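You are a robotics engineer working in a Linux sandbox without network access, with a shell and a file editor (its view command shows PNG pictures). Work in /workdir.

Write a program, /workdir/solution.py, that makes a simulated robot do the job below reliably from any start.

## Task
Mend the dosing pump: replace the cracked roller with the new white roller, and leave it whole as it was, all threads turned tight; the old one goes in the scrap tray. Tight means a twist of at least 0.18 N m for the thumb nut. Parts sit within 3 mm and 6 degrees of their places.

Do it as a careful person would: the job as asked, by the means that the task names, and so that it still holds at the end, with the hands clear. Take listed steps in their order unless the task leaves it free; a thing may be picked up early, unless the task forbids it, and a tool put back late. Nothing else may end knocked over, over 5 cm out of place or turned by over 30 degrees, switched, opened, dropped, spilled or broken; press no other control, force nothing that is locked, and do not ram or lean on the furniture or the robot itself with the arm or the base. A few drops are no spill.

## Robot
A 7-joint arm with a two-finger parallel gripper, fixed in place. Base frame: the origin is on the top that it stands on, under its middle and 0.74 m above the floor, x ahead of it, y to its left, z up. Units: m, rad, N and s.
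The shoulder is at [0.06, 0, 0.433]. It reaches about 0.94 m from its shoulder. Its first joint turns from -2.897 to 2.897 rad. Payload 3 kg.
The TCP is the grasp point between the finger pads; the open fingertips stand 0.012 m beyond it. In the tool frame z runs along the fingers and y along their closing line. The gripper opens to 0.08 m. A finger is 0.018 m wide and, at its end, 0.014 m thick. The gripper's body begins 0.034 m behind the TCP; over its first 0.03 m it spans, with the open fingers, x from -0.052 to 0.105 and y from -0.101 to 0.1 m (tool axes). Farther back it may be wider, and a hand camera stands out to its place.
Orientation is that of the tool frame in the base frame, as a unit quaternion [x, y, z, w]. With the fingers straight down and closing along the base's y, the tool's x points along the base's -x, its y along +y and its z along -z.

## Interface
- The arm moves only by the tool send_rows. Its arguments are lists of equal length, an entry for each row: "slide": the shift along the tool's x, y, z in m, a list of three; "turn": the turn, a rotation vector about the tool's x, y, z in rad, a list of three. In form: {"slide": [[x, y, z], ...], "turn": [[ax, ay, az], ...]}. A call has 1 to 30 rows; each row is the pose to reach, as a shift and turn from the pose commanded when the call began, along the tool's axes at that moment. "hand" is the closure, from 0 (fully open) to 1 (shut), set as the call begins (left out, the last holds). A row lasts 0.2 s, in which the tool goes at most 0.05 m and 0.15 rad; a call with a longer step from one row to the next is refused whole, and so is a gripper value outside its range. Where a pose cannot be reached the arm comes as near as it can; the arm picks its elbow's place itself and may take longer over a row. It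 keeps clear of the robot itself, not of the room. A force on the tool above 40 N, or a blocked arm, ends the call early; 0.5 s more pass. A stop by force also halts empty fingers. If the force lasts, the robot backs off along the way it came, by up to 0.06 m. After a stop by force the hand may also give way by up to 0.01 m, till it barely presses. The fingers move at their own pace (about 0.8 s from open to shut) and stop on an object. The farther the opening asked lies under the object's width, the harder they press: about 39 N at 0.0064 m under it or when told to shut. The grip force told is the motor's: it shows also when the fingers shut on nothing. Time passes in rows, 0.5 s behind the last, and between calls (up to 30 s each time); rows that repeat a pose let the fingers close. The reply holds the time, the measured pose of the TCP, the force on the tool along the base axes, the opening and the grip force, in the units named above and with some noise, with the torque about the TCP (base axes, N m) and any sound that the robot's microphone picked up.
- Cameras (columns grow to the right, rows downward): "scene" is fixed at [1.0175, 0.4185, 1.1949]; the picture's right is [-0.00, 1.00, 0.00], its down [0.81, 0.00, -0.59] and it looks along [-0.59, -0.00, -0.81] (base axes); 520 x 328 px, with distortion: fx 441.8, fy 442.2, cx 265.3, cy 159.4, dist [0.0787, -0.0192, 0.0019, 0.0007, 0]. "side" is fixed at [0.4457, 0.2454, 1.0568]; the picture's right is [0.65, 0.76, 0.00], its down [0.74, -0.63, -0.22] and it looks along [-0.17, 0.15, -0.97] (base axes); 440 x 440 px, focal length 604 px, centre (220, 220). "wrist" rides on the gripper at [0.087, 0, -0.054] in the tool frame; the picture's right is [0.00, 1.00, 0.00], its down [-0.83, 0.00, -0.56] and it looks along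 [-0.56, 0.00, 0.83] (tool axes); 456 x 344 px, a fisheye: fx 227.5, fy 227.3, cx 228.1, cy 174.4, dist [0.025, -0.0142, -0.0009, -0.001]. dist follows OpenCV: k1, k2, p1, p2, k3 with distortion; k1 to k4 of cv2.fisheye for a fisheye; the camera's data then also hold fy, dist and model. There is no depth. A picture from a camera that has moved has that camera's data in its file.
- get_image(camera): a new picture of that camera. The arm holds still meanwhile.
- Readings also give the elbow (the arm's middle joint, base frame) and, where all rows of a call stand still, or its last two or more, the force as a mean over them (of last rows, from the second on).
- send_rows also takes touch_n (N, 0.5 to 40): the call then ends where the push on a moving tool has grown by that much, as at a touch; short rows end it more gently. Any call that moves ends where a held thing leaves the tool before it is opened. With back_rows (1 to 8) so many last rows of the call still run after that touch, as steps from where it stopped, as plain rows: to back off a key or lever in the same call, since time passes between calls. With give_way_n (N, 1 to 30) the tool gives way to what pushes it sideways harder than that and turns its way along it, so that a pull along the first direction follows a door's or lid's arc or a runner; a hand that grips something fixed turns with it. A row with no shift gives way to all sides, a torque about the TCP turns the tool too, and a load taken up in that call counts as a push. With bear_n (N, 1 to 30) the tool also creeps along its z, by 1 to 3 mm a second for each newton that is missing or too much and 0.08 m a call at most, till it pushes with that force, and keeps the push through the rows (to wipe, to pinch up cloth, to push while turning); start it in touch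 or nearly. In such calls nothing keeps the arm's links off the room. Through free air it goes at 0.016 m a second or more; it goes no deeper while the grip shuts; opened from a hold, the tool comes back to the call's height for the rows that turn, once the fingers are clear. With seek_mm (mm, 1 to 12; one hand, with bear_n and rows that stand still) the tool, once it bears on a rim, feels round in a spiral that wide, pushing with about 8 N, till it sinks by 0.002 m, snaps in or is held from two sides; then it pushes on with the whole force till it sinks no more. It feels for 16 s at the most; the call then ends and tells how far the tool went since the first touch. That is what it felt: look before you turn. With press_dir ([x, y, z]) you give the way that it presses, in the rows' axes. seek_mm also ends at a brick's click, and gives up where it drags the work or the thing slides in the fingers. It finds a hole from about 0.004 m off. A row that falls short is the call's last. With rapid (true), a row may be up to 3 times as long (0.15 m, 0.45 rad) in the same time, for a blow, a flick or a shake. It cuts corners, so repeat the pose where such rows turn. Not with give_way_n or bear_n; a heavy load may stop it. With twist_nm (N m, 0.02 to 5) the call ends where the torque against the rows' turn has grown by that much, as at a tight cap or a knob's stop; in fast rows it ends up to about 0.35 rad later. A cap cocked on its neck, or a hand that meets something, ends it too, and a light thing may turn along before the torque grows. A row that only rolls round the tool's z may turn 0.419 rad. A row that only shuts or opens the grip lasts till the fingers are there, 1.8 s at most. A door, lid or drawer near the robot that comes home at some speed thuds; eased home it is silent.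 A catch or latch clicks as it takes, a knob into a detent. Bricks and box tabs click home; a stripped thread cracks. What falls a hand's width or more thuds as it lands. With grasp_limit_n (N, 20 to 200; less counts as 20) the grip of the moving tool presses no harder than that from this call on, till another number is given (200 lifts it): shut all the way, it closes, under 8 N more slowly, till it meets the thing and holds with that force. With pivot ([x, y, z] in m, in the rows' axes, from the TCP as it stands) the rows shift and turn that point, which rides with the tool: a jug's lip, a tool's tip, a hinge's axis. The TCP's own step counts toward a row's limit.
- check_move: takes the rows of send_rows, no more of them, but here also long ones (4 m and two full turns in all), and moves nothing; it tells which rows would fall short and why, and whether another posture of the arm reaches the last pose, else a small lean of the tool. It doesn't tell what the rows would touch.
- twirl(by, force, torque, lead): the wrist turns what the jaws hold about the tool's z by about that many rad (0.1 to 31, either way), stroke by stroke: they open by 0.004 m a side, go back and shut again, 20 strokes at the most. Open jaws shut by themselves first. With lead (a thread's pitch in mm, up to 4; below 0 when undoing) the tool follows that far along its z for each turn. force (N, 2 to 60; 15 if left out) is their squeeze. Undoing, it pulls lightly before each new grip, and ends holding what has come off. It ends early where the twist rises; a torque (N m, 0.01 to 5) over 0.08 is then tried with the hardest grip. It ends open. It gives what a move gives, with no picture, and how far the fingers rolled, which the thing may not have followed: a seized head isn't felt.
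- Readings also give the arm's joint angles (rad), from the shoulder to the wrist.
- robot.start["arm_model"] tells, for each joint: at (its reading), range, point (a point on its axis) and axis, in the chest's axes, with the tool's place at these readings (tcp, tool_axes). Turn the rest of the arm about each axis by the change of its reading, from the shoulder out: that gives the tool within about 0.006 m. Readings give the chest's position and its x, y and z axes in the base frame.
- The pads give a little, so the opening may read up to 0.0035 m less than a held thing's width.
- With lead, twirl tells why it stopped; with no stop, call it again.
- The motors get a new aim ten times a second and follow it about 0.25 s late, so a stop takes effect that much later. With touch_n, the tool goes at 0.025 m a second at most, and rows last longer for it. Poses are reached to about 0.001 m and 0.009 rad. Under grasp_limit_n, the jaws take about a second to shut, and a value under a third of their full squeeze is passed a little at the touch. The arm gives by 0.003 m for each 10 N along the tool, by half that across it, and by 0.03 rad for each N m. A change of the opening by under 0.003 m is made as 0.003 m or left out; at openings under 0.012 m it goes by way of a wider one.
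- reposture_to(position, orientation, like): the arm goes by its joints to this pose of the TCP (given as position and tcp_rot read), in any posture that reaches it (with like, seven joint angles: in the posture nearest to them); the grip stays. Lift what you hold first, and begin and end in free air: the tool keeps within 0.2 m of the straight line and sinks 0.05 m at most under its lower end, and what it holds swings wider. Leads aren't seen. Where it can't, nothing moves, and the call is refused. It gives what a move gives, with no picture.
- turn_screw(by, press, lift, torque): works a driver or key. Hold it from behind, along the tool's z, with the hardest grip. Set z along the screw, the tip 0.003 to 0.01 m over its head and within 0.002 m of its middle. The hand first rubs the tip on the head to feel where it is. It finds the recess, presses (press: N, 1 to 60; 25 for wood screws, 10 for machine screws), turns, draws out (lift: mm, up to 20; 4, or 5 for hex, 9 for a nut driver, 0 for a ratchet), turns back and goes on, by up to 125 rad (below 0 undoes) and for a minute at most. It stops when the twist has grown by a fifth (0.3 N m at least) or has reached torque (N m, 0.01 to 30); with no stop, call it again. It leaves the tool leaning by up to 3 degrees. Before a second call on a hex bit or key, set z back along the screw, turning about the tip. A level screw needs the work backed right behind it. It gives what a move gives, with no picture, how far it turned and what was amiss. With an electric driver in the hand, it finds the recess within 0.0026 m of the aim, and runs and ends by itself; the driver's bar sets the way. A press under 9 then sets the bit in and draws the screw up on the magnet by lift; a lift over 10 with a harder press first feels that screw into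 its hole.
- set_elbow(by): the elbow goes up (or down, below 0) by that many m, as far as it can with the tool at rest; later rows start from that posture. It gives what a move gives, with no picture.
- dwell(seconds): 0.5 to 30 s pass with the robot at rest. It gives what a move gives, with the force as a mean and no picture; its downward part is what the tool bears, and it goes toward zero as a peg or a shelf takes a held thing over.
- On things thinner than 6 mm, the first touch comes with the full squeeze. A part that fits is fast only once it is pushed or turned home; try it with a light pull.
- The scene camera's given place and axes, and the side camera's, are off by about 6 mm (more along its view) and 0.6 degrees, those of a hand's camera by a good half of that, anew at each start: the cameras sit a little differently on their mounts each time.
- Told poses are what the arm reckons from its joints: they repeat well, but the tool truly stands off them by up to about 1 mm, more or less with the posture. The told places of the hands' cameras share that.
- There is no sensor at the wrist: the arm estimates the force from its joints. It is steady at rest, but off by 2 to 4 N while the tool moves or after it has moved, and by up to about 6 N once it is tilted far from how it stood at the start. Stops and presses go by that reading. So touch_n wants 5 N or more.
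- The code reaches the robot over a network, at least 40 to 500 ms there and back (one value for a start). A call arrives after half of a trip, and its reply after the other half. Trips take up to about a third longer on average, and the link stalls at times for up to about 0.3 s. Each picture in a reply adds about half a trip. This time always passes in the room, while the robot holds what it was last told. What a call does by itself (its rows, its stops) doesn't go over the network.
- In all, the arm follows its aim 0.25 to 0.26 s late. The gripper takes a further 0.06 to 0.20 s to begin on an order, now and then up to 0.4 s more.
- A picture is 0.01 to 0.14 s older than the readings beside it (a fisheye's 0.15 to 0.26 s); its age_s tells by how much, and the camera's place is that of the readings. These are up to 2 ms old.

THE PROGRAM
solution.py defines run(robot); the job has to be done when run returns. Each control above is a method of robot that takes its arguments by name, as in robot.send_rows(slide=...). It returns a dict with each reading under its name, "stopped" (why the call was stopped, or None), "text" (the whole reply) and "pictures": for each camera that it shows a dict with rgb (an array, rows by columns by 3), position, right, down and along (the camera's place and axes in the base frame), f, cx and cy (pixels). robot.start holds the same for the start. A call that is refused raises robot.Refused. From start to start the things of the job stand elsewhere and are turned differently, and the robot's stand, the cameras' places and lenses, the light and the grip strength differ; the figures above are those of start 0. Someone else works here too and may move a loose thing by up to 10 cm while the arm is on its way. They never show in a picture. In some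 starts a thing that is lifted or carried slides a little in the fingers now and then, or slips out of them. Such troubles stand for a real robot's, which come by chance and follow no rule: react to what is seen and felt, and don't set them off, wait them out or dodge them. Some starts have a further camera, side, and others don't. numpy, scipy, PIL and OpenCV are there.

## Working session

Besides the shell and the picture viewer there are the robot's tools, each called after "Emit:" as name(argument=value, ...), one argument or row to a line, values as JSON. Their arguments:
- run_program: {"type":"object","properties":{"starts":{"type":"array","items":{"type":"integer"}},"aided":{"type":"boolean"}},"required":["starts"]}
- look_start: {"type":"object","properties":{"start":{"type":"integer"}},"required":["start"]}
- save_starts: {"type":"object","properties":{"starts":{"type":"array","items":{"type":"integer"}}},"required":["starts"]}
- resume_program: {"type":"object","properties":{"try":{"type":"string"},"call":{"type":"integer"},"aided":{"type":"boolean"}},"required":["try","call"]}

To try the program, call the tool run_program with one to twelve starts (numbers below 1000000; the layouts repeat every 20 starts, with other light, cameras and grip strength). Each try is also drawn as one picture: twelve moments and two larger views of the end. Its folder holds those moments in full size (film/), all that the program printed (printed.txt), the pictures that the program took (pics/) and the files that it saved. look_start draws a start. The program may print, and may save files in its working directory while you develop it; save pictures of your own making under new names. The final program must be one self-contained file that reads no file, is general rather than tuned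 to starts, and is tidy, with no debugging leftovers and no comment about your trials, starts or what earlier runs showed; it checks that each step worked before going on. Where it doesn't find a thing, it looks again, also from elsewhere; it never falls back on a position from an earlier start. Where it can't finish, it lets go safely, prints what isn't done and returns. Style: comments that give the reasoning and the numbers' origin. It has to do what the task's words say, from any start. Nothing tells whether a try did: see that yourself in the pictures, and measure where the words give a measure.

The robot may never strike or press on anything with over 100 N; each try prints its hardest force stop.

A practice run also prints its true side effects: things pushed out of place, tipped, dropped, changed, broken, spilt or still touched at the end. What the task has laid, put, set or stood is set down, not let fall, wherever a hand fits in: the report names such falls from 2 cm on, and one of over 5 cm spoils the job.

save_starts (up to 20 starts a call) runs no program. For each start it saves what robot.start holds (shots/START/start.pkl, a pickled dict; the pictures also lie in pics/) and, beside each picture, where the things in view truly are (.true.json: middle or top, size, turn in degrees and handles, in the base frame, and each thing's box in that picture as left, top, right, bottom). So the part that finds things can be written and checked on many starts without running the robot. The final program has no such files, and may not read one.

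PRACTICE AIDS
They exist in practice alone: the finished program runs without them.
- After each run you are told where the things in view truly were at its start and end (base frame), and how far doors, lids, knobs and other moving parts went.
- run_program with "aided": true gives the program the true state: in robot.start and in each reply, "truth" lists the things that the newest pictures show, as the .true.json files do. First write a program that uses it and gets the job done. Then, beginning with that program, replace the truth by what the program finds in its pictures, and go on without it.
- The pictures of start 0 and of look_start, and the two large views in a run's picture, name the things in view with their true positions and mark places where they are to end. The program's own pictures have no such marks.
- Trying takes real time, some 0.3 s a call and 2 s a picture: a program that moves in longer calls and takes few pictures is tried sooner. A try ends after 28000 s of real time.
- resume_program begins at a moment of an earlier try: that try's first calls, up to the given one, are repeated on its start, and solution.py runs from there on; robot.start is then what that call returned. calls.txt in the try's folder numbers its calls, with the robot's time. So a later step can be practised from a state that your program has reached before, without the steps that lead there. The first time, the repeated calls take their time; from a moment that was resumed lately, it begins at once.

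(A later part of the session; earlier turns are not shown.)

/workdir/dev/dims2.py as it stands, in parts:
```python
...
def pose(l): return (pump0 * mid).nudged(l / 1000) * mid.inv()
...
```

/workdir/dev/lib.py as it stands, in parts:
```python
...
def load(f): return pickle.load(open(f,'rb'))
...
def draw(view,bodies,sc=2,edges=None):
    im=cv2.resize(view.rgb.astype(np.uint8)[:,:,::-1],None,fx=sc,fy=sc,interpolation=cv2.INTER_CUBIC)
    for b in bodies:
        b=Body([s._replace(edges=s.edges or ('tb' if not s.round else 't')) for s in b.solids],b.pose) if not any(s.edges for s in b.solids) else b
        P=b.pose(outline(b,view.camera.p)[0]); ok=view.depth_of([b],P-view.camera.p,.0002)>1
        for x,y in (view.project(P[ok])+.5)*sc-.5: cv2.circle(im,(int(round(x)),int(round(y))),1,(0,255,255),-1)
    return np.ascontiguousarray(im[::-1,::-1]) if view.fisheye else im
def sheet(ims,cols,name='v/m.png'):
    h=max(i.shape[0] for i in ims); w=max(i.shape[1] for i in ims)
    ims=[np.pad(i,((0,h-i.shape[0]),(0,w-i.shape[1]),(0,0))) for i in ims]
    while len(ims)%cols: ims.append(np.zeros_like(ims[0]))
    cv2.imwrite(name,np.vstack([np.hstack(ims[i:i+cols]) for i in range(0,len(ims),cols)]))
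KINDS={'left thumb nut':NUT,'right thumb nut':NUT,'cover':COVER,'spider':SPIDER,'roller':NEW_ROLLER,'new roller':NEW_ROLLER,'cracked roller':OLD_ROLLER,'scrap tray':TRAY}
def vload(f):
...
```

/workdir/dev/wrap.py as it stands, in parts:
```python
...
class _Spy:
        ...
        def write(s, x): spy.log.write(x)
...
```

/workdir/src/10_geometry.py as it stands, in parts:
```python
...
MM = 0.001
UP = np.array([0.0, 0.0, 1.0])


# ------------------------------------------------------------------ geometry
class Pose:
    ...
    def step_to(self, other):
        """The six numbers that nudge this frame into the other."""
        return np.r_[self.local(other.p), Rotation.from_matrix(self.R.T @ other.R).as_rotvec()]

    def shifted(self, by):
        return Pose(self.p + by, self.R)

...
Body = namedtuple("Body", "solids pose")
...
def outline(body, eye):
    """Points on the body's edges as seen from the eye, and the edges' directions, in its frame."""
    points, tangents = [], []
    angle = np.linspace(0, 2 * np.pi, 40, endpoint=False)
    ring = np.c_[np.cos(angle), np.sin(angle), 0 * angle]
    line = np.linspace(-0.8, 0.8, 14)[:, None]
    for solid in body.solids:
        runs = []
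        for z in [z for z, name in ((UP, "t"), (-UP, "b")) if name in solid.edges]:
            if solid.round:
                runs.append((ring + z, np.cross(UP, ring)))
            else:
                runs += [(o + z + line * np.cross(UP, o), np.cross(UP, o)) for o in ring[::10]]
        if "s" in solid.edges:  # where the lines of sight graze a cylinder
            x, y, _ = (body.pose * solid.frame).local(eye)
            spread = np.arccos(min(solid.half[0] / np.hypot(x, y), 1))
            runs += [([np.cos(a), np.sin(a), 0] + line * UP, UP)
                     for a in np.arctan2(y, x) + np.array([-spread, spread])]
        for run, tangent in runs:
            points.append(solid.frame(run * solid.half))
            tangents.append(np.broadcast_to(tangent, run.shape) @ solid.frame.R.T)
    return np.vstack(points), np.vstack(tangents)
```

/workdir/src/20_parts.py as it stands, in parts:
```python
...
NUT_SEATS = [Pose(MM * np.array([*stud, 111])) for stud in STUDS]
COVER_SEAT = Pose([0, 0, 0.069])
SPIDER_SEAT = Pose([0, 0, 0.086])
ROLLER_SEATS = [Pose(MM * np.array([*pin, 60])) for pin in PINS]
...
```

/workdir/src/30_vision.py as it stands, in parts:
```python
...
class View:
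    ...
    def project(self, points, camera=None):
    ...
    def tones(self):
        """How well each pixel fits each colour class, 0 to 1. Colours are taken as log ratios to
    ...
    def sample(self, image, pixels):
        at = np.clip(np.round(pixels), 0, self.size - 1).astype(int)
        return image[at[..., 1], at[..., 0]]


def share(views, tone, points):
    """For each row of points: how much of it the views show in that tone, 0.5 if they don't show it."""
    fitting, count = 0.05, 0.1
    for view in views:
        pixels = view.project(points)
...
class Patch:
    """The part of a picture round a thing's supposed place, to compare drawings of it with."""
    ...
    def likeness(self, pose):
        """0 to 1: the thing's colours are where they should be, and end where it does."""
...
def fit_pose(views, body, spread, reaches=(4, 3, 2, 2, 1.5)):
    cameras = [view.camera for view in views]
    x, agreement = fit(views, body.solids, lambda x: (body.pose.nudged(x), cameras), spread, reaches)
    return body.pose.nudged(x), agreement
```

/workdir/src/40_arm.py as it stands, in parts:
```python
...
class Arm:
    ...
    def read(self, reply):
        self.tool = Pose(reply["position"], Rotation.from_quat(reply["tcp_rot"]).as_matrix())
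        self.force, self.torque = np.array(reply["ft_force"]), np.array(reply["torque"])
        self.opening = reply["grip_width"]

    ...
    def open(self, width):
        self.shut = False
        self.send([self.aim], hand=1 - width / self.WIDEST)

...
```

View /workdir/v/m.png

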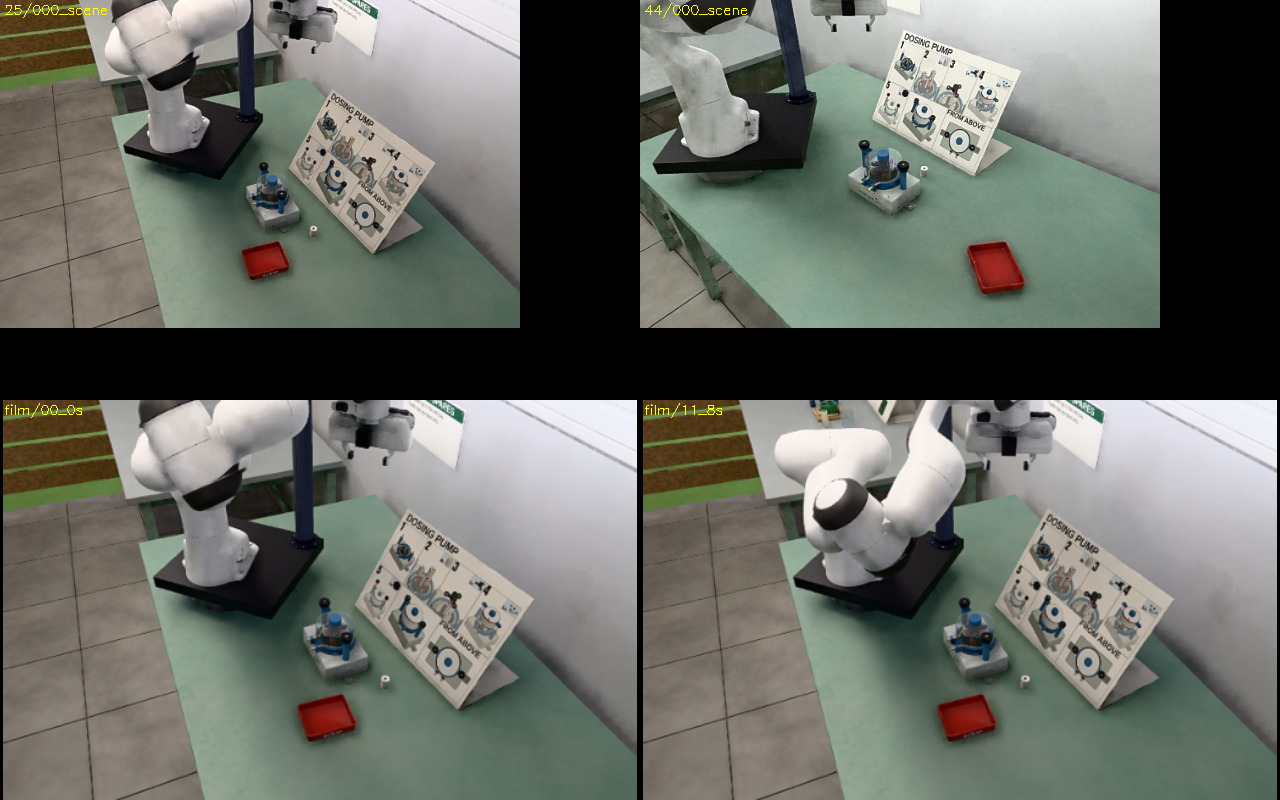

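```bash
cd /workdir && cat > dev/t_seat.py <<'E'
exec(open('/workdir/dev/lib.py').read())
from collections import defaultdict
R=defaultdict(list)
seats={'left thumb nut':NUT_SEATS[0],'right thumb nut':NUT_SEATS[1],'cover':COVER_SEAT,'spider':SPIDER_SEAT,'new roller':ROLLER_SEATS[2],'cracked roller':ROLLER_SEATS[2]}
ims=[]
for f in sorted(glob.glob('runs/01[23]_*/v*.pkl')):
    p=load(f)
    if not (p['st'].startswith('seated') or p['st'].startswith('cracked')): continue
    v=vload(f)
    if v.name is None:
        tests=[('spider',0),('cover',0),('cracked roller',1),('new roller',0)]
        v.known=[b for b in v.known if np.linalg.norm(b.pose.p-(v.pump*ROLLER_SEATS[2]).p)>.002]
    else: tests=[(v.name,1)]+{'new roller':[('spider',0)],'spider':[('cover',0)],'cover':[('right thumb nut',0)]}.get(v.name,[])
    if v.name and 'nut' in v.name: tests.append((v.name,2))
    for n,y in tests:
        k=KINDS[n]; seat=v.pump*seats[n]
        if y==2: seat=seat.shifted(.006*UP)
        seen,ag=fit_pose([v],Body(k.solids,seat),[.002]*3+[.05]*3)
        st=seat.step_to(seen)
        R[n,y].append((ag,Patch(v,k,seen).likeness(seen),Patch(v,k,seat).likeness(seat),np.linalg.norm(st[:3])*1000,np.linalg.norm(st[3:5])))
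    if '013_start24' in f: ims.append(draw(v,[],1))
for k in sorted(R): a=np.array(R[k]); print(k,len(a),a.min(0),a.max(0))
sheet(ims,3)
E
python dev/t_seat.py
```

```text
('cover', 0) 17 [0.48 0.27 0.25 0.24 0.  ] [0.71 0.33 0.33 1.16 0.03]
('cover', 1) 8 [0.73 0.95 0.95 1.19 0.01] [0.82 0.99 0.98 1.85 0.02]
('cracked roller', 1) 9 [0.55 0.44 0.43 0.3  0.01] [0.87 0.5  0.5  1.67 0.06]
('left thumb nut', 1) 8 [0.58 0.68 0.67 0.21 0.  ] [0.67 0.93 0.93 1.92 0.03]
('left thumb nut', 2) 8 [0.56 0.65 0.57 1.46 0.  ] [0.73 0.9  0.82 4.83 0.04]
('new roller', 0) 9 [0.55 0.   0.   0.3  0.01] [0.87 0.05 0.06 1.67 0.06]
('new roller', 1) 8 [0.71 0.5  0.5  0.39 0.  ] [0.86 0.5  0.5  1.89 0.03]
('right thumb nut', 0) 8 [0.3  0.   0.   0.35 0.  ] [0.54 0.07 0.07 1.96 0.04]
('right thumb nut', 1) 8 [0.63 0.76 0.77 0.29 0.01] [0.71 0.92 0.94 1.51 0.05]
('right thumb nut', 2) 8 [0.58 0.74 0.64 3.78 0.02] [0.69 0.92 0.82 4.38 0.04]
('spider', 0) 17 [0.56 0.22 0.21 0.28 0.01] [0.72 0.47 0.47 4.8  0.07]
('spider', 1) 8 [0.68 0.48 0.47 0.43 0.01] [0.76 0.91 0.89 1.16 0.02]
```

View /workdir/v/m.png

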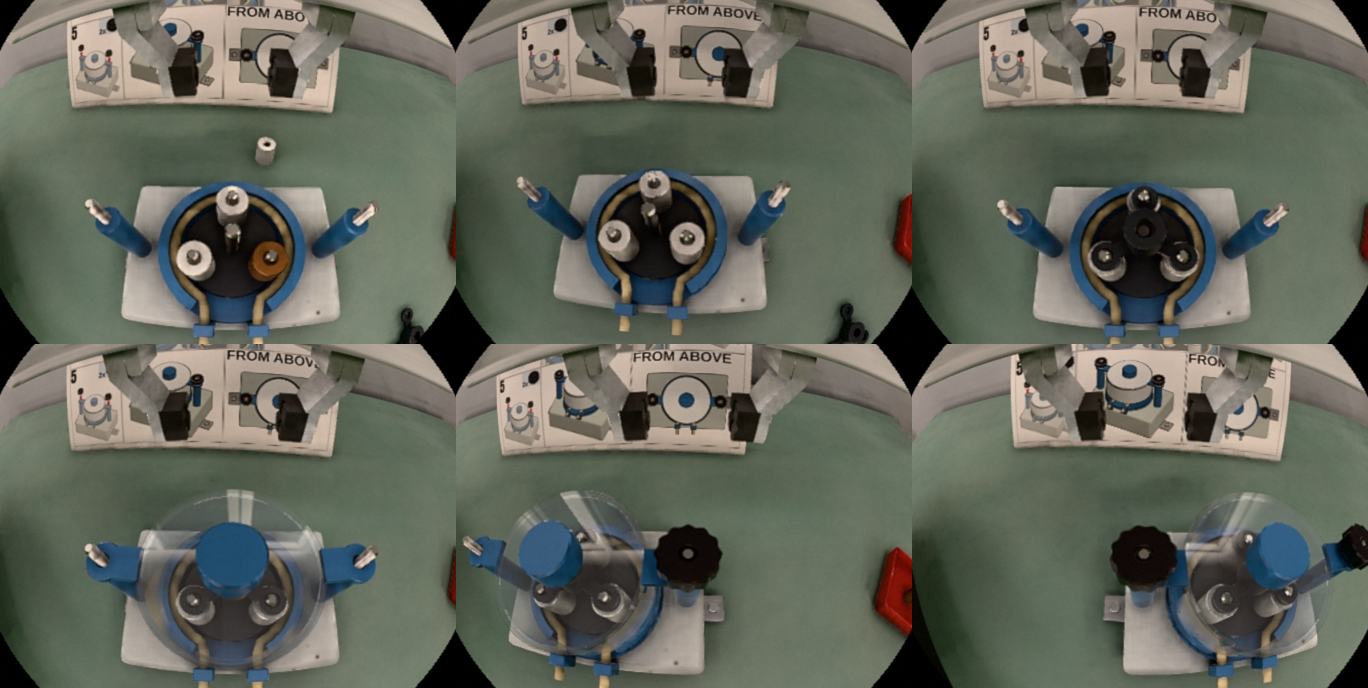

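```bash
cd /workdir && cp -r src dev/src_v1 && python - <<'E'
import re
def sub(f,a,b):
    s=open(f).read(); assert s.count(a)==1,(f,a,s.count(a)); open(f,'w').write(s.replace(a,b))
sub('src/30_vision.py','''        return image[at[..., 1], at[..., 0]]
''','''        return image[at[..., 1], at[..., 0]]

    def fill(self, kind, pose):
        """0 to 1: how well the round top faces of a thing at that pose show its colour."""
        points = [solid.frame((0.75 * RING + UP) * solid.half) for solid in kind.solids if solid.tone and solid.edges]
        return self.sample(self.tones[kind.tone], self.project(pose(points))).mean()
''')
sub('src/10_geometry.py','''    angle = np.linspace(0, 2 * np.pi, 40, endpoint=False)
    ring = np.c_[np.cos(angle), np.sin(angle), 0 * angle]
''','')
sub('src/10_geometry.py','''runs.append((ring + z, np.cross(UP, ring)))''','''runs.append((RING + z, np.cross(UP, RING)))''')
sub('src/10_geometry.py','''for o in ring[::10]]''','''for o in RING[::10]]''')
sub('src/10_geometry.py','''UP = np.array([0.0, 0.0, 1.0])
''','''UP = np.array([0.0, 0.0, 1.0])
RING = np.array([(np.cos(a), np.sin(a), 0) for a in np.linspace(0, 2 * np.pi, 40, endpoint=False)])
''')
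sub('dev/t_seat.py','R[n,y].append((ag,','R[n,y].append((v.fill(k,seat),v.fill(k,seen),ag,')
E
python dev/t_seat.py; grep -h -o "stopped[^|]*" runs/01[23]_*/log.txt | sed -E 's/[0-9.]+/N/g' | sort | uniq -c; grep -h "bear_n" runs/013*/log.txt | cut -c1-500 | head -2
```

```text
('cover', 0) 17 [0.31 0.3  0.48 0.27 0.25 0.24 0.  ] [0.39 0.37 0.71 0.33 0.33 1.16 0.03]
('cover', 1) 8 [0.88 0.89 0.73 0.95 0.95 1.19 0.01] [0.9  0.9  0.82 0.99 0.98 1.85 0.02]
('cracked roller', 1) 9 [1.   1.   0.55 0.44 0.43 0.3  0.01] [1.   1.   0.87 0.5  0.5  1.67 0.06]
('left thumb nut', 1) 8 [0.55 0.59 0.58 0.68 0.67 0.21 0.  ] [1.   1.   0.67 0.93 0.93 1.92 0.03]
('left thumb nut', 2) 8 [0.58 0.57 0.56 0.65 0.57 1.46 0.  ] [0.95 1.   0.73 0.9  0.82 4.83 0.04]
('new roller', 0) 9 [0.   0.   0.55 0.   0.   0.3  0.01] [0.   0.   0.87 0.05 0.06 1.67 0.06]
('new roller', 1) 8 [1.   1.   0.71 0.5  0.5  0.39 0.  ] [1.   1.   0.86 0.5  0.5  1.89 0.03]
('right thumb nut', 0) 8 [0.   0.   0.3  0.   0.   0.35 0.  ] [0.08 0.07 0.54 0.07 0.07 1.96 0.04]
('right thumb nut', 1) 8 [0.72 0.73 0.63 0.76 0.77 0.29 0.01] [1.   1.   0.71 0.92 0.94 1.51 0.05]
('right thumb nut', 2) 8 [0.6  0.68 0.58 0.74 0.64 3.78 0.02] [0.92 1.   0.69 0.92 0.82 4.38 0.04]
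('spider', 0) 17 [0.15 0.15 0.56 0.22 0.21 0.28 0.01] [0.19 0.22 0.72 0.47 0.47 4.8  0.07]
('spider', 1) 8 [0.98 0.95 0.68 0.48 0.47 0.43 0.01] [1.   1.   0.76 0.91 0.89 1.16 0.02]
      5 stopped in row N: it sank and bears again, or is held from two sides; the commanded pose is now the measured one
     89 stopped in row N: the force on the tool changed by as much as was asked; the commanded pose now lies on the row's line, as far along as the tool got
      1 stopped in row N: the held thing left the tool; the commanded pose is now the measured one
      3 stopped on its way
      3 stopped on its way")
330 install>slip_on send_rows n=10 {'bear_n': 8, 'seek_mm': 4} t=551.8 p=[0.2198, 0.4683, 0.1336] j7=-0.717 F=[-0.7, 0.0, 1.4] T=[0.1, 0.04, 0.25] w=0.0257 g=36.7 the tool went since the first touch: [0.0, -0.0001, 0.0] | stopped in row 10: it sank and bears again, or is held from two sides; the commanded pose is now the measured one
253 install>slip_on send_rows n=10 {'bear_n': 8, 'seek_mm': 4} t=479.1 p=[0.1958, 0.4271, 0.0863] j7=-2.265 F=[0.6, 2.2, 0.8] T=[-0.27, 0.0, 0.03] w=0.019 g=44.4 the tool went since the first touch: [0.0001, -0.0003, -0.032] | stopped in row 10: it sank and bears again, or is held from two sides; the commanded pose is now the measured one
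```

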